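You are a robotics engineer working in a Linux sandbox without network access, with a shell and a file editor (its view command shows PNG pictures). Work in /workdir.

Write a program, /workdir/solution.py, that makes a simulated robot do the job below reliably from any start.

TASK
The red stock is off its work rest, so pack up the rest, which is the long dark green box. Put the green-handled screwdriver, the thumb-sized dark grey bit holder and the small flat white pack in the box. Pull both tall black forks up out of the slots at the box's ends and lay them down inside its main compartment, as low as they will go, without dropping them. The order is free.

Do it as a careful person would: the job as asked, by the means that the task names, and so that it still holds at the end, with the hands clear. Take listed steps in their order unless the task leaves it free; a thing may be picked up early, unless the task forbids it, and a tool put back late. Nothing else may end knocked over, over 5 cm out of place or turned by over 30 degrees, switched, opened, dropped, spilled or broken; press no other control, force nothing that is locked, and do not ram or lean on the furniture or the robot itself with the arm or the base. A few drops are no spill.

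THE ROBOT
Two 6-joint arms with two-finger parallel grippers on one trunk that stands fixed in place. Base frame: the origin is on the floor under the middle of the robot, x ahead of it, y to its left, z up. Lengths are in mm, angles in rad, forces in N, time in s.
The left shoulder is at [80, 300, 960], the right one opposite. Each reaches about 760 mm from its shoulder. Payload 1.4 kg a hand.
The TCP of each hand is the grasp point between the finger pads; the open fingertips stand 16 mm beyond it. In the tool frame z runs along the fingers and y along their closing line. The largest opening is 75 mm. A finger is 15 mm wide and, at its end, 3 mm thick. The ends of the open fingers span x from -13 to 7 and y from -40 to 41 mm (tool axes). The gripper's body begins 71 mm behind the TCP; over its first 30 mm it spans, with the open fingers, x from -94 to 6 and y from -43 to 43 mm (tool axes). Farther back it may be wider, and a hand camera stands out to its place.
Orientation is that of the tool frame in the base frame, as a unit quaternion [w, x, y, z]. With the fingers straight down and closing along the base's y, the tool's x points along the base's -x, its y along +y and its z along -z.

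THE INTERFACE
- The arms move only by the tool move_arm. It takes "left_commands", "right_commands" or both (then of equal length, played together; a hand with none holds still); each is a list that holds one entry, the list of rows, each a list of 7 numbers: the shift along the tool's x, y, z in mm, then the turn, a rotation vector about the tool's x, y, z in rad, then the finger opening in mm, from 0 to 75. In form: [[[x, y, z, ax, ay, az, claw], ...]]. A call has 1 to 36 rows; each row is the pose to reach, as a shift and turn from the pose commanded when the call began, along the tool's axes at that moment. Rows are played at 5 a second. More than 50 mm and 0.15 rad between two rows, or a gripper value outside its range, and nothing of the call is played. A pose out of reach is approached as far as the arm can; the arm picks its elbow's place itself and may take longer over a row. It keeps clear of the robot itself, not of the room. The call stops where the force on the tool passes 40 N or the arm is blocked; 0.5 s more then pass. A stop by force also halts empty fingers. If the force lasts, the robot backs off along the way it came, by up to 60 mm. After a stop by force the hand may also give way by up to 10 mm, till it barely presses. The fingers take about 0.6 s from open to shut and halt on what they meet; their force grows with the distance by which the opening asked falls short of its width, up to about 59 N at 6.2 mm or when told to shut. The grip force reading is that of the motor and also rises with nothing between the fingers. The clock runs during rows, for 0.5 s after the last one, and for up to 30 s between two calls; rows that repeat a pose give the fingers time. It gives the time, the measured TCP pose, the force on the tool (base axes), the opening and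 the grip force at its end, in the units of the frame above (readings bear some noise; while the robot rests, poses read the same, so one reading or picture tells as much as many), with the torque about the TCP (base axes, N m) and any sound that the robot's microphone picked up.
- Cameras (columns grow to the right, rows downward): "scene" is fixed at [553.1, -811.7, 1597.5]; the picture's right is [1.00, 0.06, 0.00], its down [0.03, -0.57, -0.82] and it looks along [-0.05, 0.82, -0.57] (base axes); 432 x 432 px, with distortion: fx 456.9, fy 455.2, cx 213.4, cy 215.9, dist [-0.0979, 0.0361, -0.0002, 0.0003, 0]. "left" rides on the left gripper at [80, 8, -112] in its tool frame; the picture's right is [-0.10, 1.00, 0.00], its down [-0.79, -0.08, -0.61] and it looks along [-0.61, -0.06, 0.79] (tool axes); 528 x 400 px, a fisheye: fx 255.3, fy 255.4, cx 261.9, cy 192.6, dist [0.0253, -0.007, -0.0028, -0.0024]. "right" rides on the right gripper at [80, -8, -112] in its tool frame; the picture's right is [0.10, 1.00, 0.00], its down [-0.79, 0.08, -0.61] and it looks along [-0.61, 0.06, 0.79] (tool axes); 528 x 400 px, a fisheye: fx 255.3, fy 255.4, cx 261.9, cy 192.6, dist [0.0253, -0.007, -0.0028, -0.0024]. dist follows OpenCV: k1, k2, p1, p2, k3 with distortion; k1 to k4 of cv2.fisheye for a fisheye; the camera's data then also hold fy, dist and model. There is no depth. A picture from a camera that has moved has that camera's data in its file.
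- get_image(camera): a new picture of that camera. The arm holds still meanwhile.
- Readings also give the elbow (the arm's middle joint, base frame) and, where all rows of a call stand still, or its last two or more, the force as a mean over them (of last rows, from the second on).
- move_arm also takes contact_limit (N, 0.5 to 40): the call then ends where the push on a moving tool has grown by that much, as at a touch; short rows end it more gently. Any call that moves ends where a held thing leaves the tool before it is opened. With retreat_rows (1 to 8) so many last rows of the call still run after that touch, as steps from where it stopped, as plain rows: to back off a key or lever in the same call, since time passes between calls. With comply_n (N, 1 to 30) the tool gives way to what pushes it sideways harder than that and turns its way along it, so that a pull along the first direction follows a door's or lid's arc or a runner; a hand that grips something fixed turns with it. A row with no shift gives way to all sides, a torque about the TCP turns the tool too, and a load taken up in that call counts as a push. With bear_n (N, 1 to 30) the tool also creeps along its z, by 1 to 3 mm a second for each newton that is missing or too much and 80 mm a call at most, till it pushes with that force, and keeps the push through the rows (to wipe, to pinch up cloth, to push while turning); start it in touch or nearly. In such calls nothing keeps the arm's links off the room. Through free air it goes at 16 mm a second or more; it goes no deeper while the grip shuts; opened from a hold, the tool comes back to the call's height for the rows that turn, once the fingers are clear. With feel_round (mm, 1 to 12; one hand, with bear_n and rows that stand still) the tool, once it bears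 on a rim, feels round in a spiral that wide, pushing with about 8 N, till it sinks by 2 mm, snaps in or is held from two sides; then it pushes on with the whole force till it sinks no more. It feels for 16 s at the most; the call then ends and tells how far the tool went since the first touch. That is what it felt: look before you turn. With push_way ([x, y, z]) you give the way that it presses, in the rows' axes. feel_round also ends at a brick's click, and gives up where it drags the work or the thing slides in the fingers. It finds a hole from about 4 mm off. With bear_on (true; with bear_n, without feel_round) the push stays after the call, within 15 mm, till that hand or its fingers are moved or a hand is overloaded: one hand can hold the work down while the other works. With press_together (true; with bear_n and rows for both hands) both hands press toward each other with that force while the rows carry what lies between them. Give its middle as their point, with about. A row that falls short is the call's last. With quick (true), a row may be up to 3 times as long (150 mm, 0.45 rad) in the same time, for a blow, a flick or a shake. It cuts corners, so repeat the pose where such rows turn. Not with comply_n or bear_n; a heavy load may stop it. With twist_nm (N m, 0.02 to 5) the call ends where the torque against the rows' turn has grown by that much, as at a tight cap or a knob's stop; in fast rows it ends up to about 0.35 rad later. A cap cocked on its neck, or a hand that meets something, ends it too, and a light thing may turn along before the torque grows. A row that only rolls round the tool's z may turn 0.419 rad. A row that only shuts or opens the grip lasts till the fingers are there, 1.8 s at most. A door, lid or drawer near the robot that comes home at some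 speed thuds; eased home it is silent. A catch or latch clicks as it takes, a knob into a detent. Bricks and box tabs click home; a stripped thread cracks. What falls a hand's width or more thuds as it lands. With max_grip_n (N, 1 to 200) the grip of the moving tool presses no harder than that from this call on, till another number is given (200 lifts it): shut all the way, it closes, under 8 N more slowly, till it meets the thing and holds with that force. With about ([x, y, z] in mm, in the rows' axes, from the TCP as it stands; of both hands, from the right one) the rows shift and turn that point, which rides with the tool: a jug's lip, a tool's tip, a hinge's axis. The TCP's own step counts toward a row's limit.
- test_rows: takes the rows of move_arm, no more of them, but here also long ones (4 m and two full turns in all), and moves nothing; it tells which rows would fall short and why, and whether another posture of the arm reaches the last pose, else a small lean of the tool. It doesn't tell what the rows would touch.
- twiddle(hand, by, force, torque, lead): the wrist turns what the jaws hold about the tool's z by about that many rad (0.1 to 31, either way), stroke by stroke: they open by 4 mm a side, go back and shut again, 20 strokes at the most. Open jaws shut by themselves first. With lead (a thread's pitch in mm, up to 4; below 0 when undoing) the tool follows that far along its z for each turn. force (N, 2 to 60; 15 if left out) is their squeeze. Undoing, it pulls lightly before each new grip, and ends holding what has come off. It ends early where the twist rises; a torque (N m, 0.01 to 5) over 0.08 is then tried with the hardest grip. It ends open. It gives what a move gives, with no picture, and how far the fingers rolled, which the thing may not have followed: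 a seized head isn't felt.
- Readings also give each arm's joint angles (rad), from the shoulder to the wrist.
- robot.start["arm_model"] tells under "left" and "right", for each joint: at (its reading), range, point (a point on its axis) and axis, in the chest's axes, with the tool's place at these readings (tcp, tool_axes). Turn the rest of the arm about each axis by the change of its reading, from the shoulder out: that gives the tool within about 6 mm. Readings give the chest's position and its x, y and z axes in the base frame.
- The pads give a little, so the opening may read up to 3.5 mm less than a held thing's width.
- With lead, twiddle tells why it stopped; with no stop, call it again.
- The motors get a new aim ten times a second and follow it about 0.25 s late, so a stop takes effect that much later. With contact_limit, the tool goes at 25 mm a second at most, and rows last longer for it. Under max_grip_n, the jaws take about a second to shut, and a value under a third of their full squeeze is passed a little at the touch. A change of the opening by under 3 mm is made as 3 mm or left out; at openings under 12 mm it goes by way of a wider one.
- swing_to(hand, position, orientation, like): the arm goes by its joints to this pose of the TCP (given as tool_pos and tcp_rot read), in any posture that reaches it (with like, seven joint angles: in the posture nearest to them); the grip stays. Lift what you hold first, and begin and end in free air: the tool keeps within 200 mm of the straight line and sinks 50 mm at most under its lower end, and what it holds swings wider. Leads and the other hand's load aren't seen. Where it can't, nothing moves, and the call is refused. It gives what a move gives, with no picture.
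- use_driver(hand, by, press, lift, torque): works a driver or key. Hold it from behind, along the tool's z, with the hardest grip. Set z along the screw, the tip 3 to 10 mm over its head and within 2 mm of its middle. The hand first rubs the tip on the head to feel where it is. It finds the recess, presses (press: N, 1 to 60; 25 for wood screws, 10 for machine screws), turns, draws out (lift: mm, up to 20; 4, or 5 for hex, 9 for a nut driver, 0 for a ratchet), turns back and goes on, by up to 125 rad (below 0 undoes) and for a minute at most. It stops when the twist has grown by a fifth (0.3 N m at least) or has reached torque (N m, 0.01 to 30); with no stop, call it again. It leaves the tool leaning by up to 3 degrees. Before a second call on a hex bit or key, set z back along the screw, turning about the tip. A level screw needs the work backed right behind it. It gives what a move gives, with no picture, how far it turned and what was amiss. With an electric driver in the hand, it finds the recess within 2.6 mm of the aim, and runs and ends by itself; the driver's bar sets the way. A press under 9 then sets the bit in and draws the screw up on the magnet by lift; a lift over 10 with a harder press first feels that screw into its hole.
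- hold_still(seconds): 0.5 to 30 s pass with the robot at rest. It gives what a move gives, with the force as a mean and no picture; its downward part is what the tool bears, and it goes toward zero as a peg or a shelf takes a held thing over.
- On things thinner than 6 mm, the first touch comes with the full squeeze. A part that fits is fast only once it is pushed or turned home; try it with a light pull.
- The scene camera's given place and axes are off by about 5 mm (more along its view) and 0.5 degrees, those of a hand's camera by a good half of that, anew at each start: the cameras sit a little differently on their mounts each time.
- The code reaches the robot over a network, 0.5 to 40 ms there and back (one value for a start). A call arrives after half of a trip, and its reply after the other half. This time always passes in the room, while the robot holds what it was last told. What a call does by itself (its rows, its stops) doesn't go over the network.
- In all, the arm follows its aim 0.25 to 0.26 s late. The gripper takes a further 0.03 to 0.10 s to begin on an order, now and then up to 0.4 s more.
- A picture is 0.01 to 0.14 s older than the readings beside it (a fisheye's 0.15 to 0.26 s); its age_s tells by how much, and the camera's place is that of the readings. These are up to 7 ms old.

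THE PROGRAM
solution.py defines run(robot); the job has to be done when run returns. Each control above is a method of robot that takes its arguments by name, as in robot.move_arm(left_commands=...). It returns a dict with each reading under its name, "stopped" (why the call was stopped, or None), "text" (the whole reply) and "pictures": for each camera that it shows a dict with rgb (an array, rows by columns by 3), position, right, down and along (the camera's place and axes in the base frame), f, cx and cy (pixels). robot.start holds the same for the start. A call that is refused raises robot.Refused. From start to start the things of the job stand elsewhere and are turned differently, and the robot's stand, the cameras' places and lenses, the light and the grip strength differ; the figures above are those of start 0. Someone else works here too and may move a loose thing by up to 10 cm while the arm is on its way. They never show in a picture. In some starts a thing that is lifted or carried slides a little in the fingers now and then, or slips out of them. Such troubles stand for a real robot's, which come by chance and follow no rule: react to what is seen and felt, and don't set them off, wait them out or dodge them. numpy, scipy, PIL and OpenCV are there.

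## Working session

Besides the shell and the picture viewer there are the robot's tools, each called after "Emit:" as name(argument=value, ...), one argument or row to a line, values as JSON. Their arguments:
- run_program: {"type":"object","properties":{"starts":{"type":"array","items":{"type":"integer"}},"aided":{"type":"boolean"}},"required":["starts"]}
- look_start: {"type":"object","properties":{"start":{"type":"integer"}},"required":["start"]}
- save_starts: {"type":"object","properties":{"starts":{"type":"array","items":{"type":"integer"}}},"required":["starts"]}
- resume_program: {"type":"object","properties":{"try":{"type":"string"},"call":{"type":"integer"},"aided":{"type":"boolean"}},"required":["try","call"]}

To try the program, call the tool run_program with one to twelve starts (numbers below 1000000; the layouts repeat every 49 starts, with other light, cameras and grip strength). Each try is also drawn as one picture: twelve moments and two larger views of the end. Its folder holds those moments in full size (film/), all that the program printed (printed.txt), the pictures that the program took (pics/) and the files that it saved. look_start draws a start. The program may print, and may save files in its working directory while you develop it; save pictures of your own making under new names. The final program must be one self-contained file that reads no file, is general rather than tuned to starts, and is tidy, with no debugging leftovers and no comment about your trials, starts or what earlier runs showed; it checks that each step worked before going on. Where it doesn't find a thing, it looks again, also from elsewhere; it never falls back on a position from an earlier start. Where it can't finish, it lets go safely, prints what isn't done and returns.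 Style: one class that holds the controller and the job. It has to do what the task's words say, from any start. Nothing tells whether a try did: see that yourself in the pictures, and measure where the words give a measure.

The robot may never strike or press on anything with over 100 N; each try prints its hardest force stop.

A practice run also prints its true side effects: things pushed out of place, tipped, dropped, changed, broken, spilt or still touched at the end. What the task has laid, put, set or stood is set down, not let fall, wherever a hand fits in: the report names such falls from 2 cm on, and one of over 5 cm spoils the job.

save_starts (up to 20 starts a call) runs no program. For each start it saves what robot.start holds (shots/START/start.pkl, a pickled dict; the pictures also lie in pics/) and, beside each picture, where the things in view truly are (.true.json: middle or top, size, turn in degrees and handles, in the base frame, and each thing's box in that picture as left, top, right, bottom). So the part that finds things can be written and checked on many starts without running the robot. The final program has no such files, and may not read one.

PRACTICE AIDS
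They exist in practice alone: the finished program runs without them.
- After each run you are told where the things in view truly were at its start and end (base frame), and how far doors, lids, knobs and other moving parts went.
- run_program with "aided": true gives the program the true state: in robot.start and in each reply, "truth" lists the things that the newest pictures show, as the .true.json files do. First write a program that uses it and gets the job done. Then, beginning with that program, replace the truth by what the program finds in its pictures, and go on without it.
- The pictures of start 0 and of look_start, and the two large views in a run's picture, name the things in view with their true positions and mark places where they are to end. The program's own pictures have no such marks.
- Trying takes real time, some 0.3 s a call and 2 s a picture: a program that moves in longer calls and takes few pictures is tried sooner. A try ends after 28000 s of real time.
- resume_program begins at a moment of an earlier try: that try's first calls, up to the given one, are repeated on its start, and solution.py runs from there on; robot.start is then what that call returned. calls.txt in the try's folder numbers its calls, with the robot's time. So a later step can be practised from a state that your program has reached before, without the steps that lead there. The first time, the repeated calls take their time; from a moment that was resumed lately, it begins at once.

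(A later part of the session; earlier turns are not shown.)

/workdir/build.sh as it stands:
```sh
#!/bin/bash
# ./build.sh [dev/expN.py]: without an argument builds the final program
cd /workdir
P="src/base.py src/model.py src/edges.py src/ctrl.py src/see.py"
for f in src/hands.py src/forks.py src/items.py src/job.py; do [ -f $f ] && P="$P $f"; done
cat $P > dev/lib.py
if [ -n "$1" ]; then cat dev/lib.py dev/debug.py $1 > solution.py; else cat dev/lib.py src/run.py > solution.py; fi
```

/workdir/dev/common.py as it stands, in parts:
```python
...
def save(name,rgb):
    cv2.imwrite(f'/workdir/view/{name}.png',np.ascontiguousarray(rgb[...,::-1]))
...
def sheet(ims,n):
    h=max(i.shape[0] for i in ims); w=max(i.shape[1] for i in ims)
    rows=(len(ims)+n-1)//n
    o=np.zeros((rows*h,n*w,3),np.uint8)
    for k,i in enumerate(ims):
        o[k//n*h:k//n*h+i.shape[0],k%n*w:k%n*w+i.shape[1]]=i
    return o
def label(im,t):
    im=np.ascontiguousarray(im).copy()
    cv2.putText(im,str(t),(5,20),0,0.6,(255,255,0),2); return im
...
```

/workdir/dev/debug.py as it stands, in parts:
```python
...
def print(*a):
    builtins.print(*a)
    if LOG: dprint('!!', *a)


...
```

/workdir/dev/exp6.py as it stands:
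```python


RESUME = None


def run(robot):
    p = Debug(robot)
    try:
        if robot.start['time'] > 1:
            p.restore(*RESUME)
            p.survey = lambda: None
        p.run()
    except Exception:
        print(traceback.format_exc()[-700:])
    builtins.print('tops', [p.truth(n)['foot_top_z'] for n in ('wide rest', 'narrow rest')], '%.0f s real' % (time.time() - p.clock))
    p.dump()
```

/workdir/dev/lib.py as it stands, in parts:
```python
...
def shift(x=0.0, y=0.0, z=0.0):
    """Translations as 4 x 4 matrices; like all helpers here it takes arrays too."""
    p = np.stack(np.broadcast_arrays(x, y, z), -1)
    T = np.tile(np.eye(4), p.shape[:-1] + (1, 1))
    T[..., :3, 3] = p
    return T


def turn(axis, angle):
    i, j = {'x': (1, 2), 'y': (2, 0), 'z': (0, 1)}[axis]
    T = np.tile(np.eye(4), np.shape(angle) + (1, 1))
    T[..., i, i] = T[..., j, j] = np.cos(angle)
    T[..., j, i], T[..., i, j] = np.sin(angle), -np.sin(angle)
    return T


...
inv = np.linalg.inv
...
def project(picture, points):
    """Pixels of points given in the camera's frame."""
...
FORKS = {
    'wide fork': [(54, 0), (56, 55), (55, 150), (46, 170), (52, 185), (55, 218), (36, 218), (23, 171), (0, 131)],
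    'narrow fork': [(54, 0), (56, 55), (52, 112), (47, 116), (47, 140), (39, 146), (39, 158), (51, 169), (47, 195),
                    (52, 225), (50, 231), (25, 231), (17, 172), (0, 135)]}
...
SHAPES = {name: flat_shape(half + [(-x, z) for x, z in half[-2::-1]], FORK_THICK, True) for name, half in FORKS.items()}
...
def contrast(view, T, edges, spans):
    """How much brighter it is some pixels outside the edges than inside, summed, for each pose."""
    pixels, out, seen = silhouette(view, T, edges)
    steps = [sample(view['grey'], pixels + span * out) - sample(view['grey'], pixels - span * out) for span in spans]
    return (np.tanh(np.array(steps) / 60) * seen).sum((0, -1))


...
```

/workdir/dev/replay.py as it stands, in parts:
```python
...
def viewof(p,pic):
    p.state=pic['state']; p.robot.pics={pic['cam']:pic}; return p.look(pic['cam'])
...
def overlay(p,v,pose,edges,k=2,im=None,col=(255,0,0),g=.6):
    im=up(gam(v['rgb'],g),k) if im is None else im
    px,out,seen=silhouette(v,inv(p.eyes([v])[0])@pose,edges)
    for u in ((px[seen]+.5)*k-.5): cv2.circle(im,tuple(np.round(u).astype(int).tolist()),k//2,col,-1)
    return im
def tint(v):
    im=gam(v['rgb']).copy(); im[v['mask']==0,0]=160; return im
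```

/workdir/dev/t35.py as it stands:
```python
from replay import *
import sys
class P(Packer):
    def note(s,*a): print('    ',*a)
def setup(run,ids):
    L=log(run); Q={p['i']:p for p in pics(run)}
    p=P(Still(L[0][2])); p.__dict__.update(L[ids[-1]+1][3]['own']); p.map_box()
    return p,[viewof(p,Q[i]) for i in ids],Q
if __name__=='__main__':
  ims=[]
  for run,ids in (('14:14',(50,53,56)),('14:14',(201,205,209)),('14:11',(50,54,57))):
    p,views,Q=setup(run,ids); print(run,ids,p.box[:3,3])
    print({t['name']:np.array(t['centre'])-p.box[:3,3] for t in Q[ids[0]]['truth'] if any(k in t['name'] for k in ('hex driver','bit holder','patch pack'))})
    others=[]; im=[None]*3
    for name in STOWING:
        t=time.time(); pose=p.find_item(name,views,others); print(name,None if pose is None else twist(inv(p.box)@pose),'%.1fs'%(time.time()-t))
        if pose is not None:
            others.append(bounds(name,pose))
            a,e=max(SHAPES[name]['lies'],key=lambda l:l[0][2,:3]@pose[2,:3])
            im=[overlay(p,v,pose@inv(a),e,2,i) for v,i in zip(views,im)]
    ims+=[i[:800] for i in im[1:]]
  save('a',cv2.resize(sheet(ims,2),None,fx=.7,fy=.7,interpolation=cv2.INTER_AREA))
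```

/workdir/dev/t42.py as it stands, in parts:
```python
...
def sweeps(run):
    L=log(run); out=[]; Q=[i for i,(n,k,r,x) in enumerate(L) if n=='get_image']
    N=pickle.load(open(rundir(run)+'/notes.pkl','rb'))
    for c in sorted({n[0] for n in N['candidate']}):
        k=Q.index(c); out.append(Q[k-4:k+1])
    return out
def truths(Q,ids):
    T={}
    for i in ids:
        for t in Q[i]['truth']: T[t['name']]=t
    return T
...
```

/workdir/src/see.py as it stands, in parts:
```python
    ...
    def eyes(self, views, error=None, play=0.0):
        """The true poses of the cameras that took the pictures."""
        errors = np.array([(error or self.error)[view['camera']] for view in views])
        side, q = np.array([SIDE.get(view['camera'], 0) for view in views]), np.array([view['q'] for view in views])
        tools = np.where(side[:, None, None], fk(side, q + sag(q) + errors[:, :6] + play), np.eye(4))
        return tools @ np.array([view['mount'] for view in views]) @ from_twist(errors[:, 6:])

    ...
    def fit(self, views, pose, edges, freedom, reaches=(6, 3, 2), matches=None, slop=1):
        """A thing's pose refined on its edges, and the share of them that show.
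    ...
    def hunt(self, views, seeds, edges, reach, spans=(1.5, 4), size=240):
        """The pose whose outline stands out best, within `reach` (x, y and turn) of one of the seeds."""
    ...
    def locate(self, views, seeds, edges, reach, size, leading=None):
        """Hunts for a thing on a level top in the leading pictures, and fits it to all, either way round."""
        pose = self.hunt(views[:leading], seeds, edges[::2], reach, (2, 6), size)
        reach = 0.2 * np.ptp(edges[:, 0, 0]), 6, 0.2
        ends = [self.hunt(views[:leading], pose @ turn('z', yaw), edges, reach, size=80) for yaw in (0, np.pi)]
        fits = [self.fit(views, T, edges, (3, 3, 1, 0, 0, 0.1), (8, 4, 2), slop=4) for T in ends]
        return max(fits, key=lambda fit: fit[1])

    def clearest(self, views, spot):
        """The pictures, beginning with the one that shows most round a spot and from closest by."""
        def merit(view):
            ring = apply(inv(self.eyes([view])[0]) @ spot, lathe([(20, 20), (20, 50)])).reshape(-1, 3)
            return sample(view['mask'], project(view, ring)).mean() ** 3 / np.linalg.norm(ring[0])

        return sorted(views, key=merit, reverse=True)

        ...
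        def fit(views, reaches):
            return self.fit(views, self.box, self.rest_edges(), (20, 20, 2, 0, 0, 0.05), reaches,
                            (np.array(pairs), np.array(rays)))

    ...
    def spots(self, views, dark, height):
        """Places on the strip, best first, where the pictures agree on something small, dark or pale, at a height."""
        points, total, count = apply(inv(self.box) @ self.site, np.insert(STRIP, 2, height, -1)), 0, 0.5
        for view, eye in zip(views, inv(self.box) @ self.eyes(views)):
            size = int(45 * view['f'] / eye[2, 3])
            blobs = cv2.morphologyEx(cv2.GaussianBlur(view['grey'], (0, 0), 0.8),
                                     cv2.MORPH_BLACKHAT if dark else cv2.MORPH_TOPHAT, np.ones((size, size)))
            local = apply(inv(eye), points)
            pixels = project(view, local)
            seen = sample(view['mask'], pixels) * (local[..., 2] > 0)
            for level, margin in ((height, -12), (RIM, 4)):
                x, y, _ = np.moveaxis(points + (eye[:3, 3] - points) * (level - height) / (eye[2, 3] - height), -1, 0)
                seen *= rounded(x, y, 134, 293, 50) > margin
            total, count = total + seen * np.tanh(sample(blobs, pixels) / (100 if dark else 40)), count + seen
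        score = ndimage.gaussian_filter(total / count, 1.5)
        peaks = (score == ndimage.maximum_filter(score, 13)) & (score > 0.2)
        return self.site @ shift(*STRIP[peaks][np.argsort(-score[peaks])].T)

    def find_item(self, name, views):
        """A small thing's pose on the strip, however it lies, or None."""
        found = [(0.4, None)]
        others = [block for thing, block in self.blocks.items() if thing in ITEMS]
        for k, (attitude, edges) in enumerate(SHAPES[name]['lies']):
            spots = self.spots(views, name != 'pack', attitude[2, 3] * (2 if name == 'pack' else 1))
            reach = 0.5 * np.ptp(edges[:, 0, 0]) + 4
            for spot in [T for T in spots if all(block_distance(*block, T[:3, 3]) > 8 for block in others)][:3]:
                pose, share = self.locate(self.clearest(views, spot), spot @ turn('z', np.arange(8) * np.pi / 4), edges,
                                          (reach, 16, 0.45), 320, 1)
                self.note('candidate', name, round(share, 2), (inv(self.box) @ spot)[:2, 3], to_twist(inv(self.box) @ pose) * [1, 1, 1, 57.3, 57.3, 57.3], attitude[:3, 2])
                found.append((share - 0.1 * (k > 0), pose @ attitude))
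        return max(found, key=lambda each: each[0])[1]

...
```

```bash
cd /workdir/dev; cat > t55.py <<'E'
from t42 import *
ims=[]
for run,last,name,true in (('16:3',68,'bit holder','grey bit holder'),('15:0',69,'bit holder','grey bit holder'),('15:0',86,'bit holder','grey bit holder'),('16:37',68,'bit holder','grey bit holder'),('16:24',69,'bit holder','grey bit holder'),('16:3',189,'pack','white patch pack')):
    ids=[s for s in sweeps(run) if s[-1]==last][0]
    p,views,Q=setup(run,ids); T=truths(Q,ids); b=np.array(T['green range box']['centre'])*[1,1,0]+[0,0,900]
    want=np.array(T[true]['centre'])-b; spot=p.box@shift(want[0],want[1],0); print(run,last,want)
    for v in p.clearest(views,spot):
        im=up(tint(v),3); u=(project(v,(inv(p.eyes([v])[0])@spot@shift(z=25))[:3,3])*3).astype(int)
        im=np.pad(im,((400,400),(400,400),(0,0)))[max(u[1]+300,0):u[1]+500,max(u[0]+290,0):u[0]+510]
        ims.append(label(im,'%s %d %s'%(run,v['i'],v['camera'][0])) if im.size else np.zeros((10,10,3),np.uint8))
save('a',sheet(ims,5))
E
python t55.py
```

```text
16:3 68 [-163.  -57.   26.]
15:0 69 [-184.   72.   26.]
15:0 86 [-184.   72.   26.]
16:37 68 [-203.  111.   26.]
16:24 69 [-276.  -81.   26.]
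16:3 189 [-210.  -10.   25.]
```

View /workdir/view/a.png

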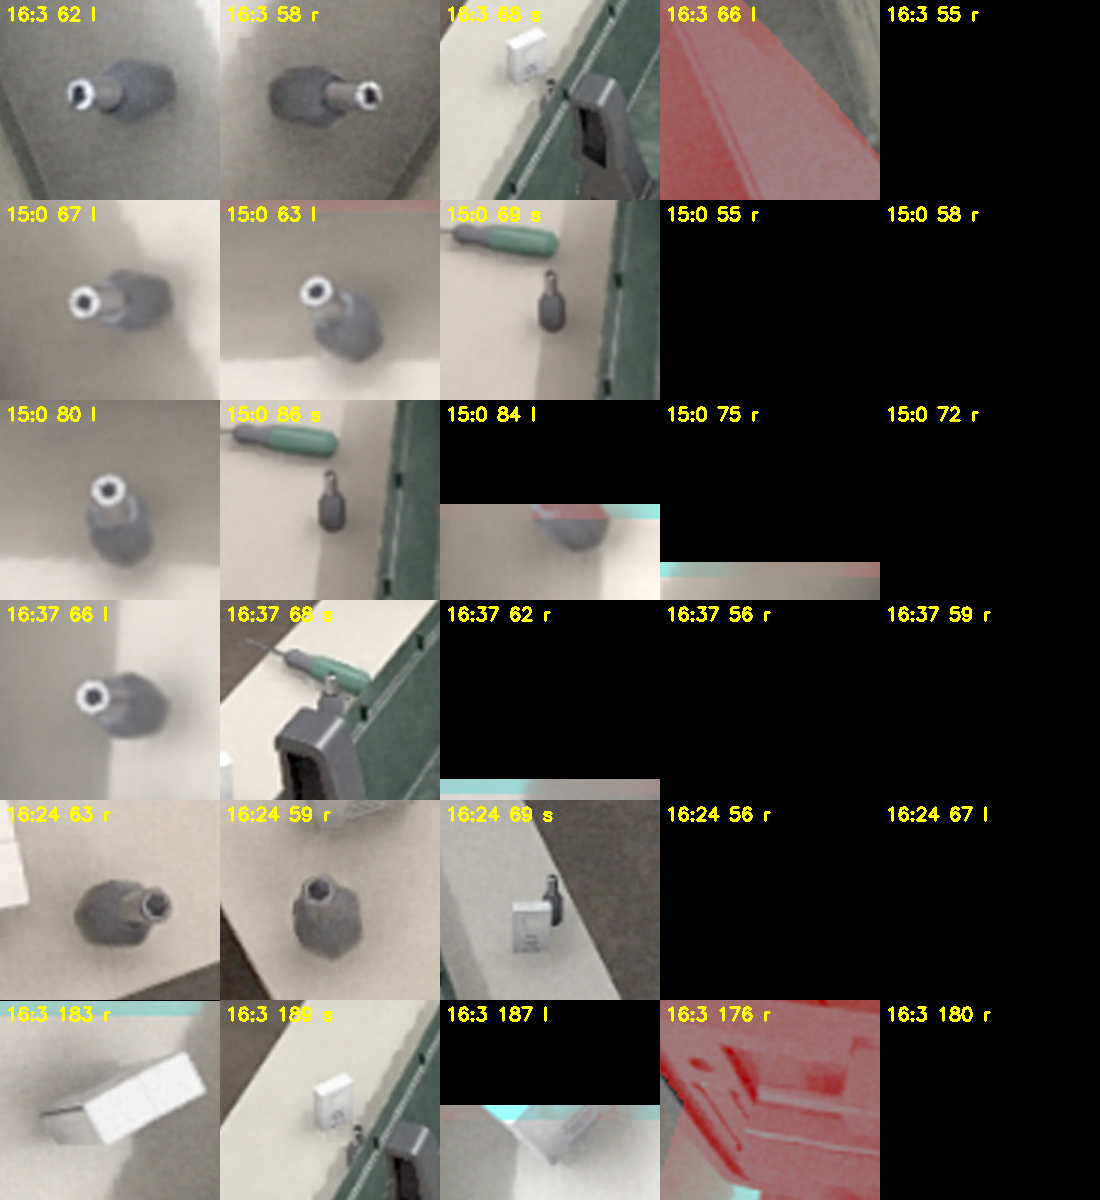

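```bash
cd /workdir/dev; cat > t56.py <<'E'
from t42 import *
for run,last,name,true in (('16:3',68,'bit holder','grey bit holder'),('15:0',69,'bit holder','grey bit holder'),('15:0',86,'bit holder','grey bit holder'),('16:37',68,'bit holder','grey bit holder'),('16:24',69,'bit holder','grey bit holder'),('16:3',189,'bit holder','grey bit holder'),('16:3',189,'pack','white patch pack')):
    ids=[s for s in sweeps(run) if s[-1]==last][0]
    p,views,Q=setup(run,ids); T=truths(Q,ids); b=np.array(T['green range box']['centre'])*[1,1,0]+[0,0,900]
    want=np.array(T[true]['centre'])-b; print(run,last,want, 'box err',p.box[:3,3]-b)
    a,e=SHAPES[name]['lies'][0]
    S=p.spots(views,name!='pack',a[2,3]*(2 if name=='pack' else 1)); print('  spots',[(inv(p.box)@s)[:2,3].round().tolist() for s in S[:8]])
    spot=min(S,key=lambda s:np.linalg.norm((inv(p.box)@s)[:2,3]-want[:2])); V=p.clearest(views,spot); reach=.5*np.ptp(e[:,0,0])+4
    for sp in ((2,6),(1.5,4)):
        h=p.hunt(V[:1],spot@turn('z',np.arange(8)*np.pi/4),e[::2],(reach,16,.45),sp,320); print('  hunt',sp,(inv(p.box)@h)[:2,3]-want[:2], contrast(V[0],inv(p.eyes(V[:1])[0])@h,e,sp))
        for vs in (V[:1],V):
            f,s=p.fit(vs,h,e,(3,3,1,0,0,.1),(8,4,2),slop=4); f2,s2=p.fit(vs,h,e,(3,3,1,0,0,.1),(3,2),slop=4); print('     fit',len(vs),(inv(p.box)@f)[:2,3]-want[:2],'%.2f'%s,(inv(p.box)@f2)[:2,3]-want[:2],'%.2f'%s2)
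E
python t56.py
```

```text
16:3 68 [-163.  -57.   26.] box err [ 0.4 -5.6  0.4]
  spots [[-224.0, 156.0], [-257.0, 165.0], [-170.0, -57.0], [-227.0, -9.0], [-128.0, -24.0], [-128.0, 0.0], [-62.0, -420.0], [-128.0, 63.0]]
  hunt (2, 6) [-10.8   6. ] 28.920763
     fit 1 [-10.9   5.9] 0.29 [-10.8   6. ] 0.00
     fit 5 [-9.   5.9] 0.15 [-9.6  5.6] 0.13
  hunt (1.5, 4) [-4.2 -1.8] 38.718582
     fit 1 [-4.4 -1.5] 0.45 [-4.4 -1.4] 0.64
     fit 5 [-3.5 -1.3] 0.48 [-3.4 -1.1] 0.60
15:0 69 [-184.   72.   26.] box err [ -5.2 -14.8   1. ]
  spots [[-227.0, 156.0], [-191.0, 72.0], [-308.0, -138.0], [-317.0, 45.0], [-281.0, -147.0], [-62.0, 309.0], [-311.0, 84.0], [-314.0, -183.0]]
  hunt (2, 6) [-10.8   0.8] 32.555943
     fit 1 [-10.8   0.8] 0.00 [-10.8   0.8] 0.24
     fit 5 [-7.5  0.5] 0.21 [-11.2   1.3] 0.19
  hunt (1.5, 4) [-2.8  1.8] 45.36076
     fit 1 [-3.4  1.8] 0.57 [-3.1  2. ] 0.50
     fit 5 [-0.6  1.5] 0.53 [-0.8  2.3] 0.46
15:0 86 [-184.   72.   26.] box err [ -5.2 -14.8   1. ]
  spots [[-230.0, 162.0], [-191.0, 72.0], [-284.0, -147.0], [-131.0, -81.0], [-314.0, 147.0], [-131.0, 6.0]]
  hunt (2, 6) [-12.5  -6.7] 27.957651
     fit 1 [-12.   -6.1] 0.37 [-12.2  -7. ] 0.32
     fit 5 [-11.8  -5.8] 0.15 [-12.2  -6.9] 0.18
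  hunt (1.5, 4) [-6.6 -2.9] 38.6049
     fit 1 [-6.9 -3. ] 0.50 [-7.  -2.8] 0.50
     fit 5 [-3.2 -0.8] 0.37 [-7.1 -2.8] 0.24
16:37 68 [-203.  111.   26.] box err [-1.5 -3.1 -1. ]
  spots [[-248.0, 165.0], [-209.0, 114.0], [-302.0, -363.0], [-257.0, -45.0], [-230.0, -57.0], [-131.0, -69.0], [-215.0, 45.0]]
  hunt (2, 6) [-3.   0.8] 47.129456
     fit 1 [-3.2  1.2] 0.45 [-3.4  1.1] 0.45
     fit 5 [-2.9  2. ] 0.42 [-2.7  1.8] 0.44
  hunt (1.5, 4) [-3.5  1. ] 55.92542
     fit 1 [-3.9  1. ] 0.29 [-3.7  1.3] 0.47
     fit 5 [-2.8  2. ] 0.46 [-2.6  1.8] 0.47
16:24 69 [-276.  -81.   26.] box err [ 5.7  3.6 -3.9]
  spots [[-281.0, -84.0], [-227.0, 165.0], [-245.0, -33.0], [-311.0, 207.0], [-62.0, 327.0], [-131.0, 48.0]]
  hunt (2, 6) [-3.7 -2.8] 52.79268
     fit 1 [-3.8 -2.9] 0.64 [-3.9 -2.8] 0.64
     fit 5 [-3.3 -3.1] 0.47 [-3.3 -3.2] 0.52
  hunt (1.5, 4) [-3.6 -2.3] 52.408493
     fit 1 [-4.1 -2.7] 0.67 [-3.8 -2.5] 0.61
     fit 5 [-3.3 -3.1] 0.54 [-3.  -3.1] 0.52
16:3 189 [-166.  -57.   26.] box err [-2.6 -5.6  0.4]
  spots [[-164.0, -60.0], [-224.0, -21.0], [-320.0, -273.0], [-128.0, 72.0], [-314.0, -327.0], [-308.0, -27.0], [-128.0, 6.0]]
  hunt (2, 6) [-6.4  5.1] 29.079788
     fit 1 [-6.4  5.1] 0.00 [-6.4  5.1] 0.00
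     fit 5 [-3.3  5. ] 0.24 [-4.4  5.6] 0.17
  hunt (1.5, 4) [1.  1.1] 41.83943
     fit 1 [0.5 0.7] 0.64 [0.4 0.7] 0.57
     fit 5 [0.8 0.5] 0.64 [0.7 0.8] 0.60
16:3 189 [-210.  -10.   25.] box err [-2.6 -5.6  0.4]
  spots [[-167.0, 327.0], [-131.0, 327.0], [-257.0, 327.0], [-212.0, -15.0], [-128.0, 18.0], [-275.0, -9.0], [-278.0, 144.0], [-278.0, 186.0]]
  hunt (2, 6) [1.4 0.8] 44.203472
     fit 1 [1.6 1. ] 0.92 [1.6 1. ] 0.96
     fit 5 [ 2. -0.] 0.83 [ 2.1 -0.1] 0.89
  hunt (1.5, 4) [1.3 0.6] 44.079597
     fit 1 [1.5 0.9] 0.88 [1.6 0.9] 1.00
     fit 5 [ 2.  -0.1] 0.89 [2.1 0.1] 0.82
```

```bash
cd /workdir; python - <<'E'
s=open('/workdir/src/see.py').read()
s=s.replace("pose = self.hunt(views[:leading], seeds, edges[::2], reach, (2, 6), size)","pose = self.hunt(views[:leading], seeds, edges[::2], reach, size=size)")
s=s.replace("""        peaks = (score == ndimage.maximum_filter(score, 13)) & (score > 0.2)
""","""        peaks = (score == ndimage.maximum_filter(score, 13)) & (score > 0.15)
        peaks[:, [0, -1]] = False
""")
s=s.replace("> 8 for block in others)][:3]","> 8 for block in others)][:4]")
open('/workdir/src/see.py','w').write(s)
E
./build.sh dev/exp6.py; cd dev; export OMP_NUM_THREADS=1; (python t42.py 16:3 16:4 16:8 16:16 15:0 15:11 > /tmp/a.txt 2>&1 &) ; python t42.py 16:9 16:37 16:24 16:5 15:14 > /tmp/b.txt 2>&1; sleep 30; cat /tmp/a.txt /tmp/b.txt; cat t39.py
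```

```text
16:3 68: scre 0.76/0.00/0.15 [-0.8 -2.1] | bit  0.55/0.33/0.33 [-3.9 -1.1] | pack 0.77/0.32/0.31 [-2.8 -1.7] |  16s
16:3 168: bit  0.57/0.38/0.45 [0.7 0.6] | pack 0.88/0.29/0.34 [ 0.9 -1.3] |  11s
16:3 189: bit  0.64/0.47/0.29 [0.6 0.6] | pack 0.91/0.30/0.30 [ 2.  -0.1] |  11s
16:3 267: pack 0.87/0.31/0.26 [ 1.6 -0.8] |  5s
16:4 68: scre 0.63/0.00/0.25 [-0.4 -2.8] | bit  0.49/0.20/0.31 [-4.9  2.2] | pack 0.87/0.58/0.38 [-2.4 -0.3] |  19s
16:4 208: pack 0.81/0.48/0.45 [-2.5 -3.1] |  5s
16:8 68: scre 0.63/0.17/0.33 [-0.8  1.7] | bit  0.64/0.38/0.32 [-3.9 -0.8] | pack 0.76/0.38/0.35 [-4.3 -0.4] |  17s
16:16 69: scre 0.52/0.00/0.20 [-0.2  1. ] | bit  0.52/0.31/0.28 [-3.3 -2.3] | pack 0.87/0.48/0.32 [-3.4 -0.7] |  17s
15:0 69: scre 0.69/0.00/0.28 [ 1.2 -1.4] | bit  0.57/0.27/0.22 [-0.7  1.4] | pack 0.74/0.28/0.24 [-2.9  0.6] |  16s
15:0 86: scre 0.66/0.00/0.19 [-0.8 -0.5] | bit  0.41/0.29/0.21 [-3.1 -0.8] | pack 0.73/0.38/0.42 [-3.5 -0.7] |  17s
16:9 67: scre 0.73/0.00/0.26 [0.3 0.3] | bit  0.66/0.34/0.28 [-2.6  1. ] | pack 0.82/0.42/0.38 [-3.  -0.9] |  19s
16:37 68: scre 0.72/0.28/0.20 [ 0.2 -0.1] | bit  0.46/0.20/0.27 [-2.7  1.9] | pack 0.81/0.33/0.31 [-3.1  0.5] |  18s
16:37 141: scre 0.60/0.00/0.20 [-2.8  1.1] | bit  0.61/0.23/0.19 [-2.8  3.2] | pack 0.88/0.43/0.32 [-2.1  2.3] |  17s
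16:24 69: scre 0.76/0.00/0.34 [ 1.5 -2.1] | bit  0.47/0.49/0.31 [-3.3 -3. ] | pack 0.72/0.40/0.29 [-3.7 -3.4] |  15s
16:5 68: scre 0.78/0.00/0.16 [-1.1 -3.2] | bit  0.69/0.33/0.24 [-3.8 -1.4] | pack 0.67/0.28/0.25 [-4.2 -2.3] |  15s
15:14 70: scre 0.76/0.00/0.33 [ 0.6 -1.8] | bit  0.69/0.33/0.30 [-1.8 -2.5] | pack 0.87/0.55/0.35 [-2.2 -1.8] |  18s
15:14 144: bit  0.61/0.22/0.28 [-2.3 -1.1] | pack 0.87/0.53/0.26 [-2.7 -1.2] |  11s
15:14 166: bit  0.66/0.40/0.28 [-2.4 -0.5] | pack 0.88/0.47/0.32 [-1.9 -2.2] |  12s
from t35 import *
for run in sys.argv[1:]:
    L=log(run); N=pickle.load(open(rundir(run)+'/notes.pkl','rb')); c=N['cans'][0][0]
    ids=[i for i,(n,k,r,x) in enumerate(L[:c]) if n=='get_image' and k['camera']!='scene']
    p,views,Q=setup(run,ids+[c]); p.packed={}; t=time.time()
    p.find_cans([v for v,eye in zip(views[:-1],inv(p.box)@p.eyes(views[:-1])) if eye[0,3]>-340]); print('%.1fs'%(time.time()-t))
```

```bash
cd /workdir; cd dev; export OMP_NUM_THREADS=1; mkdir -p /tmp/m1; (python mockrun.py 3 4 8 16 > /tmp/a.txt 2>&1 &) ; timeout 570 python mockrun.py 24 37 5 > /tmp/b.txt 2>&1; sleep 1; grep -v "^ *[0-9]* *[0-9]*s " /tmp/a.txt /tmp/b.txt -h | grep -v lowered | cut -c1-150
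```

```text
START 3
   # item screwdriver left -22.620591368293038 [ -31.2   49.5    0.    -9.6    6.5   -0.7 -104.3   57.3   16.   -26.7   11. ]
   # item screwdriver right -156.51171871412072 [-182.8   -7.2  -26.4   10.     7.   -35.9 -104.8   87.3    1.7  -45.6    4.9]
   # item bit holder left -10.568458019289459 [ 12.3  -8.9  -1.4   3.7   0.  -78.8 141.7  -0.6  -3.3 -23.    1. ]
   # item pack left -1.104008564733718 [-149.9   20.     2.9    0.3    0.1  -71.2   89.3    3.1   -0.1   -0.     1. ]
   # release wide fork left 1.0 -84.41329180951406 [  0.9 151.4  35.   18.3  42.9   5.8 -16.1  21.4  -9.1] [[ -20. -110.   50.]]
   # release wide fork left -1.0 -194.7096876563047 [  6.7 125.   41.9  -4.7  18.5   4.8  -3.9   5.9  -4.2] [[ 40.  -70.   90.5]]
   # slot 1.0 [0. 0. 0. 0. 0. 0.]
   # held 1.0 [ 0.  0. -0.  0. -0. -0.]
   # release wide fork left 1.0 -82.30874061077057 [  0.2 125.7  42.   22.2  43.1   4.  -13.9  22.9   2.3] [[ -20. -110.   50.]]
   # release wide fork left -1.0 -1998.5826725161494 [  6.5 155.9  27.2 -19.2  29.1   4.   -2.1  -1.2  -2.2] [[ 40.  -70.   90.5]]
   # release narrow fork right 1.0 -109.82094357839514 [  1.5 131.   29.2  10.6  25.2   5.4   3.1  21.4  19.6] [[ -10. -115.   76.]]
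   # release narrow fork right -1.0 -112.59011707022758 [  4.4  90.9  34.8  13.7  26.    4.9 -12.2  13.4   5.4] [[ 20.  -90.   82.9]]
   # slot 1.0 [0. 0. 0. 0. 0. 0.]
   # held 1.0 [ 0.  0. -0.  0. -0.  0.]
   # release narrow fork right 1.0 -109.6423908096075 [  1.9 127.3  23.9 -22.5  24.6   5.4   3.9  22.9  15.3] [[ -10. -115.   76.]]
   # release narrow fork right -1.0 -114.9463049810097 [  4.1 145.2  28.6  23.6  47.5   5.2 -13.    6.    6.6] [[ 20.  -90.   82.9]]
All is packed.
tops [[950.0, 1168.0], [950.0, 1181.0]] 213 s real
213s
START 4
s)
    ~~~~~~~~~^^^^^^^^^^^^^^^^^^^^^^^^^^^^^^^^^^^^^^^^^^^^^^^^^^^^^^^^^^^^^^^^^^^^^^^^^^^^^^^^^^^^
  File "/workdir/dev/mockrun.py", line 32, in call
    r=g['Packer'].call(p,name,**k); return r
  File "/workdir/solution.py", line 512, in call
    reply = getattr(self.robot, name)(**arguments)
  File "/workdir/dev/mock.py", line 16, in move_arm
    q=ik(SIDE[h],T); assert (q>RANGE[:,0]).all() and (q<RANGE[:,1]).all() and (q[:,2]>BEND).all(),q/DEG
                            ^^^^^^^^^^^^^^^^^^^^^^^^^^^^^^^^^^^^^^^^^^^^^^^^^^^^^^^^^^^^^^^^^^^^^
AssertionError: [[-0.4  4.9 87.5 88.2 90.3 -0.3]
 [-0.4  4.9 87.5 88.2 90.3 -0.3]
 [-0.4  4.9 87.5 88.2 90.3 -0.3]
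 [-0.4  4.9 87.5 88.2 90.3 -0.3]]

tops [[950.0, 1168.0], [950.0, 1181.0]] 1 s real
1s
START 8
   # item screwdriver left -20.561256006092876 [ 186.4    1.3   -0.1    8.9    5.8   -2.2 -105.6   78.3  -21.1  -39.     3. ]
   # item screwdriver right -550.3255174058462 [ 37.   -0.2 -25.2   9.2   7.   30.8 -77.9 117.1  34.9 -23.5  22.6]
   # item bit holder left -9.378608209070315 [-321.4   40.6   27.6    5.     6.3  -62.6  117.4   -0.3   -0.7   11.7    1. ]
   # item pack left -2.671189558489469 [196.5  36.4 -14.1  16.3   0.  -56.7  33.6   1.7   0.1   0.1   1. ]
   # release wide fork left 1.0 -84.98049627941693 [  4.2 146.4  37.5  20.6  25.6   4.   11.3  10.3 -14.8] [[  20.  -110.    52.7]]
   # release wide fork left -1.0 -237.7528011225992 [  6.4 126.5  41.9  -5.8  17.9   4.7   4.9   6.4  -3.8] [[ 40.  -70.   90.5]]
   # slot 1.0 [0. 0. 0. 0. 0. 0.]
   # held 1.0 [0. 0. 0. 0. 0. 0.]
   # release wide fork left 1.0 -84.85189544953631 [  4.3 100.3  39.2  -2.4  24.    4.   11.   12.  -14.1] [[  20.  -110.    52.7]]
   # release wide fork left -1.0 -2004.114186271533 [ 6.7 49.7 29.1 -6.5 25.4  4.  -0.9 -0.7 -2.1] [[ 40.  -70.   90.5]]
   # release narrow fork right 1.0 -125.79945670937188 [  1.4 104.   34.1   7.9  24.6  13.8  14.6  18.2  22.9] [[ -10.  -115.    77.9]]
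   # release narrow fork right -1.0 -117.60583633070611 [ 3.7 94.  33.2 16.9 26.7  4.  -7.  16.8  5.4] [[ 10.  -85.   86.7]]
   # slot 1.0 [0. 0. 0. 0. 0. 0.]
   # held 1.0 [-0.  0.  0. -0. -0.  0.]
   # release narrow fork right 1.0 -256.37073537935225 [  1.4 111.8  26.6  27.5  18.4   4.   11.9  19.4  19.5] [[ -10.  -115.    77.9]]
   # release narrow fork right -1.0 -117.59643550382793 [ 3.9 94.9 26.5 -6.3 26.6  4.  -6.4 17.3  4.9] [[ 10.  -85.   86.7]]
All is packed.
tops [[950.0, 1168.0], [950.0, 1181.0]] 184 s real
184s
START 16
   # item screwdriver left -15.746093826247456 [-132.2   51.4   -0.     1.     7.   -12.4 -109.7   68.3    3.4  -13.2    7.3]
   # item bit holder left -7.640121842343993 [312.2  36.4 -27.7   4.9   6.1 -62.8 129.3   0.1   1.3   7.9   1. ]
   # item pack left -2.726768473177134 [-167.2   36.7   12.    16.9    0.   -60.3   72.1   -0.1    0.1    0.     1. ]
   # release wide fork left 1.0 -84.86910440885914 [  4.8 147.4  36.7  19.3  24.5   4.   -2.6  21.1   2.2] [[  20.  -110.    52.7]]
   # release wide fork left -1.0 -124.6082705454089 [  6.9 116.9  40.8   2.   20.1   4.1 -12.1  12.3  -6.1] [[ 40.  -70.   90.5]]
   # slot 1.0 [0. 0. 0. 0. 0. 0.]
   # held 1.0 [ 0.  0. -0. -0.  0.  0.]
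   # release wide fork left 1.0 -84.7394420923466 [ 4.2 97.2 40.9 41.2 24.2  4.   6.1 17.9 -4.3] [[  20.  -110.    52.7]]
   # release wide fork left -1.0 -806.5331317022207 [ 6.8 72.9 26.5 42.8 26.1  4.  -7.3 -1.7 -5.3] [[ 40.  -70.   90.5]]
   # release narrow fork right 1.0 -170.41091394755657 [  1.6 120.9  41.9  -1.6  22.4  20.4  -4.5   6.3  17.7] [[ -10.  -115.    77.9]]
   # release narrow fork right -1.0 -119.1578723302585 [ 3.7 92.7 35.1 18.  26.8  4.  -7.1 15.1  8.5] [[ 10.  -85.   86.7]]
   # slot 1.0 [0. 0. 0. 0. 0. 0.]
   # held 1.0 [ 0.  0.  0.  0. -0.  0.]
   # release narrow fork right 1.0 -470.2708189532566 [  1.7 147.1  29.4 -20.7  22.8   4.   10.3  -8.   13.2] [[ -10.  -115.    77.9]]
   # release narrow fork right -1.0 -119.2602112045748 [  5.6 104.7  29.9  36.8  25.    5.6  -5.7   5.9   2.7] [[ 30.  -85.   86.7]]
All is packed.
tops [[950.0, 1168.0], [950.0, 1181.0]] 151 s real
151s
START 24
   # item screwdriver right -14.438203905242133 [-294.3  -13.4   -0.     6.4    7.   -19.  -102.9   96.    -2.7  -24.7    8.4]
   # item bit holder right -21.2066076163581 [134.8  40.7 -10.1   5.    6.8 -54.3  30.    5.8   6.9   1.5  14.2]
   # item bit holder left -25.994701232108774 [ 47.4  45.   26.6   4.8   4.4 -55.3 145.9  -5.8  -5.9   4.8  17.4]
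   # item pack right -16.073350867937584 [-170.5   42.6  -25.1   17.     4.8  -60.2   77.5  -13.9   16.1    5.1    5.6]
   # release wide fork left 1.0 -244.70525811515904 [  0.1 154.4  35.   19.8  20.   23.1 -18.8  14.1 -11. ] [[ -20. -110.   50.]]
   # release wide fork left -1.0 -2418.147434962639 [  6.6 142.4  28.4 -30.   34.6   4.   20.6   1.7  -6.6] [[ 40.  -70.   90.5]]
   # slot 1.0 [0. 0. 0. 0. 0. 0.]
   # held 1.0 [ 0.  0.  0.  0.  0. -0.]
   # release wide fork left 1.0 -539.9892499181121 [  0.5 160.   29.5  13.4  33.2  20.  -22.9  22.9 -14.9] [[ -20. -110.   50.]]
   # release wide fork left -1.0 -5446.440415368924 [  6.9  54.8  37.7 -27.   28.1   4.    0.1  -0.1  -0.1] [[ 40.  -70.   90.5]]
   # release wide fork right 1.0 -85.1777011103345 [  4.7 143.8  33.3  -7.1  26.2   4.   -3.9  22.9   5.4] [[  20.  -110.    52.7]]
   # release wide fork right -1.0 -85.12064644428665 [ 4.1 40.  25.9  1.3 23.8  4.  -1.  17.9  6.3] [[  20.  -100.    55.4]]
   # hand over -4.85268283022896 [-85.   41.6 225.1 -13.1   2.   71.4]
   # offered 1.0 [-0.  0.  0. -0. -0. -0.]
   # held 1.0 [-0. -0.  0.  0. -0. -0.]
   # release wide fork right 1.0 -104.07282632697101 [  0.1  70.3  42.    7.4  44.7  25.6 -14.5  16.2  14.3] [[ -20. -110.   50.]]
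   # release wide fork right -1.0 -85.11327187622953 [ 4.6 68.  33.8 45.  23.7  4.  -1.6 17.9  5.8] [[  20.  -100.    55.4]]
   # release narrow fork right 1.0 -111.66016154190423 [  2.5 130.4  30.   15.4  23.5   4.   -1.9  21.2   5.9] [[   0. -120.   79.]]
   # release narrow fork right -1.0 -114.20326089781996 [  3.5 102.3  31.1   9.5  23.5   4.   -8.2  18.5   0.2] [[ 10.  -90.   86.5]]
   # slot 1.0 [0. 0. 0. 0. 0. 0.]
   # held 1.0 [ 0. -0.  0. -0.  0.  0.]
   # release narrow fork right 1.0 -111.6431697347729 [ 2.5 64.9 23.9 36.  23.5  4.  -2.  21.6  2.5] [[   0. -120.   79.]]
   # release narrow fork right -1.0 -117.85434644233422 [  4.6 116.3  23.5 -15.7  37.8   6.7 -14.7   8.6   1.5] [[ 20.  -85.   85.3]]
All is packed.
tops [[950.0, 1168.0], [950.0, 1181.0]] 259 s real
259s
START 37
   # item screwdriver left -67.51021413460549 [-171.3   51.3    0.3  -18.5    6.5  -16.6 -100.6   66.8   -9.7  -27.3   23.7]
   # item screwdriver right -74.97338364162118 [-342.6  -43.6  -12.1   10.     7.    32.7 -103.4  128.4  -43.3  -38.4    1.6]
   # item screwdriver left -73.69921482185532 [349.6   6.6   2.4  -2.6   6.9 -42.5 160.3  54.6   1.2 -33.4  23.6]
   # item screwdriver right -79.23272300308498 [ -51.6   53.9   12.7    8.7    7.    43.  -142.4   54.    40.3  -22.9    1. ]
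   # item screwdriver left 1.115444155952348 [-126.    34.8   -0.     0.     7.    28.8  -86.1  -11.7  -38.5   16.3   26.3]
   # item screwdriver right -17.188310962790478 [243.   46.4  -0.2 -18.1   7.   20.  -85.9  49.3  -6.9 -19.8   3.3]
   # item bit holder left -9.78407110778834 [-174.9   31.4   13.9    5.     6.9  -59.2  147.8    1.9   -2.7   -0.5    5. ]
   # item pack left -3.4834686546321865 [-58.5  37.3   6.2  17.    0.1 -59.5  96.5   1.7  -1.6  -0.1   1.1]
   # release wide fork left 1.0 -91.42829285248663 [  4.6 145.2  38.7  21.2  23.5   8.6 -16.   16.   -6.5] [[  20.  -110.    52.7]]
   # release wide fork left -1.0 -687.5394030007801 [  6.5 127.3  42.   -6.4  23.8   4.    7.9   1.4  -3.1] [[ 40.  -70.   90.5]]
   # slot 1.0 [0. 0. 0. 0. 0. 0.]
   # held 1.0 [ 0. -0. -0. -0.  0.  0.]
   # release wide fork left 1.0 -89.79823457990648 [  4.1 132.1  34.6  30.6  23.2   4.  -21.9  22.7   5.1] [[  20.  -110.    52.7]]
   # release wide fork left -1.0 -4642.774513737881 [  6.9 129.1  41.6 -13.5  26.8   4.   -1.9  -0.2  -1.7] [[ 40.  -70.   90.5]]
   # release narrow fork right 1.0 -112.55823929016046 [  2.9 127.8  27.8  14.3  25.8   4.   15.3  18.2  22.9] [[   0.  -115.    77.9]]
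   # release narrow fork right -1.0 -116.04403929605061 [ 3.7 87.3 37.6 15.2 25.9  4.  -7.6 17.5  4.6] [[ 10.  -85.   86.7]]
   # slot 1.0 [0. 0. 0. 0. 0. 0.]
   # held 1.0 [ 0.  0. -0.  0.  0. -0.]
   # release narrow fork right 1.0 -112.16528379093526 [  2.6 116.8  40.5   8.6  23.7   4.    3.1  18.5  22.9] [[   0.  -115.    77.9]]
   # release narrow fork right -1.0 -119.31288030849767 [ 0.3 58.3 22.2 12.5 44.1  4.  -8.1 15.   7.5] [[-20.  -80.   88.2]]
All is packed.
tops [[950.0, 1168.0], [950.0, 1181.0]] 236 s real
236s
START 5
   # item screwdriver right -11.600088974781942 [-295.2   -5.6   -7.5    8.3    7.   -44.8 -104.6   92.6   -0.8  -17.8    2.7]
   # item bit holder left -2.751140273629486 [ 55.9  23.3 -12.2   4.9   0.1 -71.1 149.7  -0.5  -1.6   0.8   1.1]
   # item pack right -3.1309001326591512 [-291.6   38.2   28.5   17.     0.   -58.2   31.    -2.4    1.8    0.2    1. ]
```

```bash
cd /workdir/dev; grep -h "# held\|# offered\|# slot" ../runs/016_start{3,4,5,24,37}/debug.txt | cut -c1-100; cat > t57.py <<'E'
from t42 import *
ims=[]
for run in sys.argv[1:]:
    L=log(run); ids=[i for i,(n,k,r,x) in enumerate(L) if n=='get_image']
    p,views,Q=setup(run,ids[-5:-1]) ; p2,v2,_=None,None,None
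    v=viewof(p,Q[ids[-1]]); p.__dict__.update(L[-1][3]['own'])
    for w in (views[2],v):
        im=up(gam(w['rgb'],.5),2)
        for n,c in zip(FORKS,((255,0,0),(0,0,255))):
            if n in p.packed: im=overlay(p,w,p.box@p.packed[n],SHAPES[n]['edges'],2,im,col=c)
        if w['camera']=='scene':
            u=(project(w,(inv(p.eyes([w])[0])@p.box@shift(0,-100,60))[:3,3])*2).astype(int); im=up(np.pad(im,((200,200),(200,200),(0,0)))[u[1]+70:u[1]+330,u[0]+70:u[0]+330],2)
        else: im=cv2.resize(im,None,fx=.65,fy=.65,interpolation=cv2.INTER_AREA)
        ims.append(im)
save('a',sheet(ims,2))
E
python t57.py 16:4 16:24 16:9
```

```text
   # slot 0.568 [ 3.   0.2 -0.1  0.  -0.   0. ]
   # held 0.504424778761062 [-1.8 -0.1 -1.9  0.  -0.1 -0.3]
   # slot 0.5378787878787878 [-1.1 -2.2 -0.2  0.  -0.  -0. ]
   # held 0.34074074074074073 [-0.7  0.5  0.4  0.1 -0.4  0.3]
   # slot 0.5590551181102362 [ 1.   1.3 -0.2 -0.  -0.  -0. ]
   # held 0.42718446601941745 [-1.8 -0.1 -3.1 -0.  -0.6 -0.3]
   # slot 0.49230769230769234 [-3.7 -1.3  0.7 -0.  -0.  -0. ]
   # held 0.5 [ 0.7  0.3 -0.5 -0.2 -0.5 -0. ]
   # slot 0.5118110236220472 [ 1.3  1.1 -0.5 -0.  -0.   0. ]
   # held 0.4576271186440678 [-2.9  0.3 -4.7 -0.2  0.4  0.5]
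   # slot 0.5396825396825397 [-0.5 -0.7  0.   0.  -0.  -0. ]
   # held 0.27049180327868855 [ 1.2  0.1  0.  -0.   0.1  0.5]
   # slot 0.5032679738562091 [ 2.   2.5 -0.8 -0.   0.  -0. ]
   # held 0.28225806451612906 [-0.3  0.2 -3.3  0.1  0.8 -0.1]
   # offered 0.0 [ 0.  0.  0. -0. -0.  0.]
   # held 0.49382716049382713 [ 0.1  0.2 -3.5  0.5  3.8  0.1]
   # slot 0.575 [-2.5  0.9 -0.9  0.  -0.  -0. ]
   # held 0.33858267716535434 [-2.1  0.3  3.   0.1  2.   0. ]
   # slot 0.5476190476190477 [ 0.8  2.4  0.4 -0.  -0.  -0. ]
   # held 0.44537815126050423 [-3.9 -0.1 -2.8 -0.1  0.9  0. ]
   # slot 0.5 [-2.2 -1.   0.1 -0.  -0.   0. ]
   # held 0.34074074074074073 [-3.2  0.1  1.3  0.   0.4 -0. ]
```

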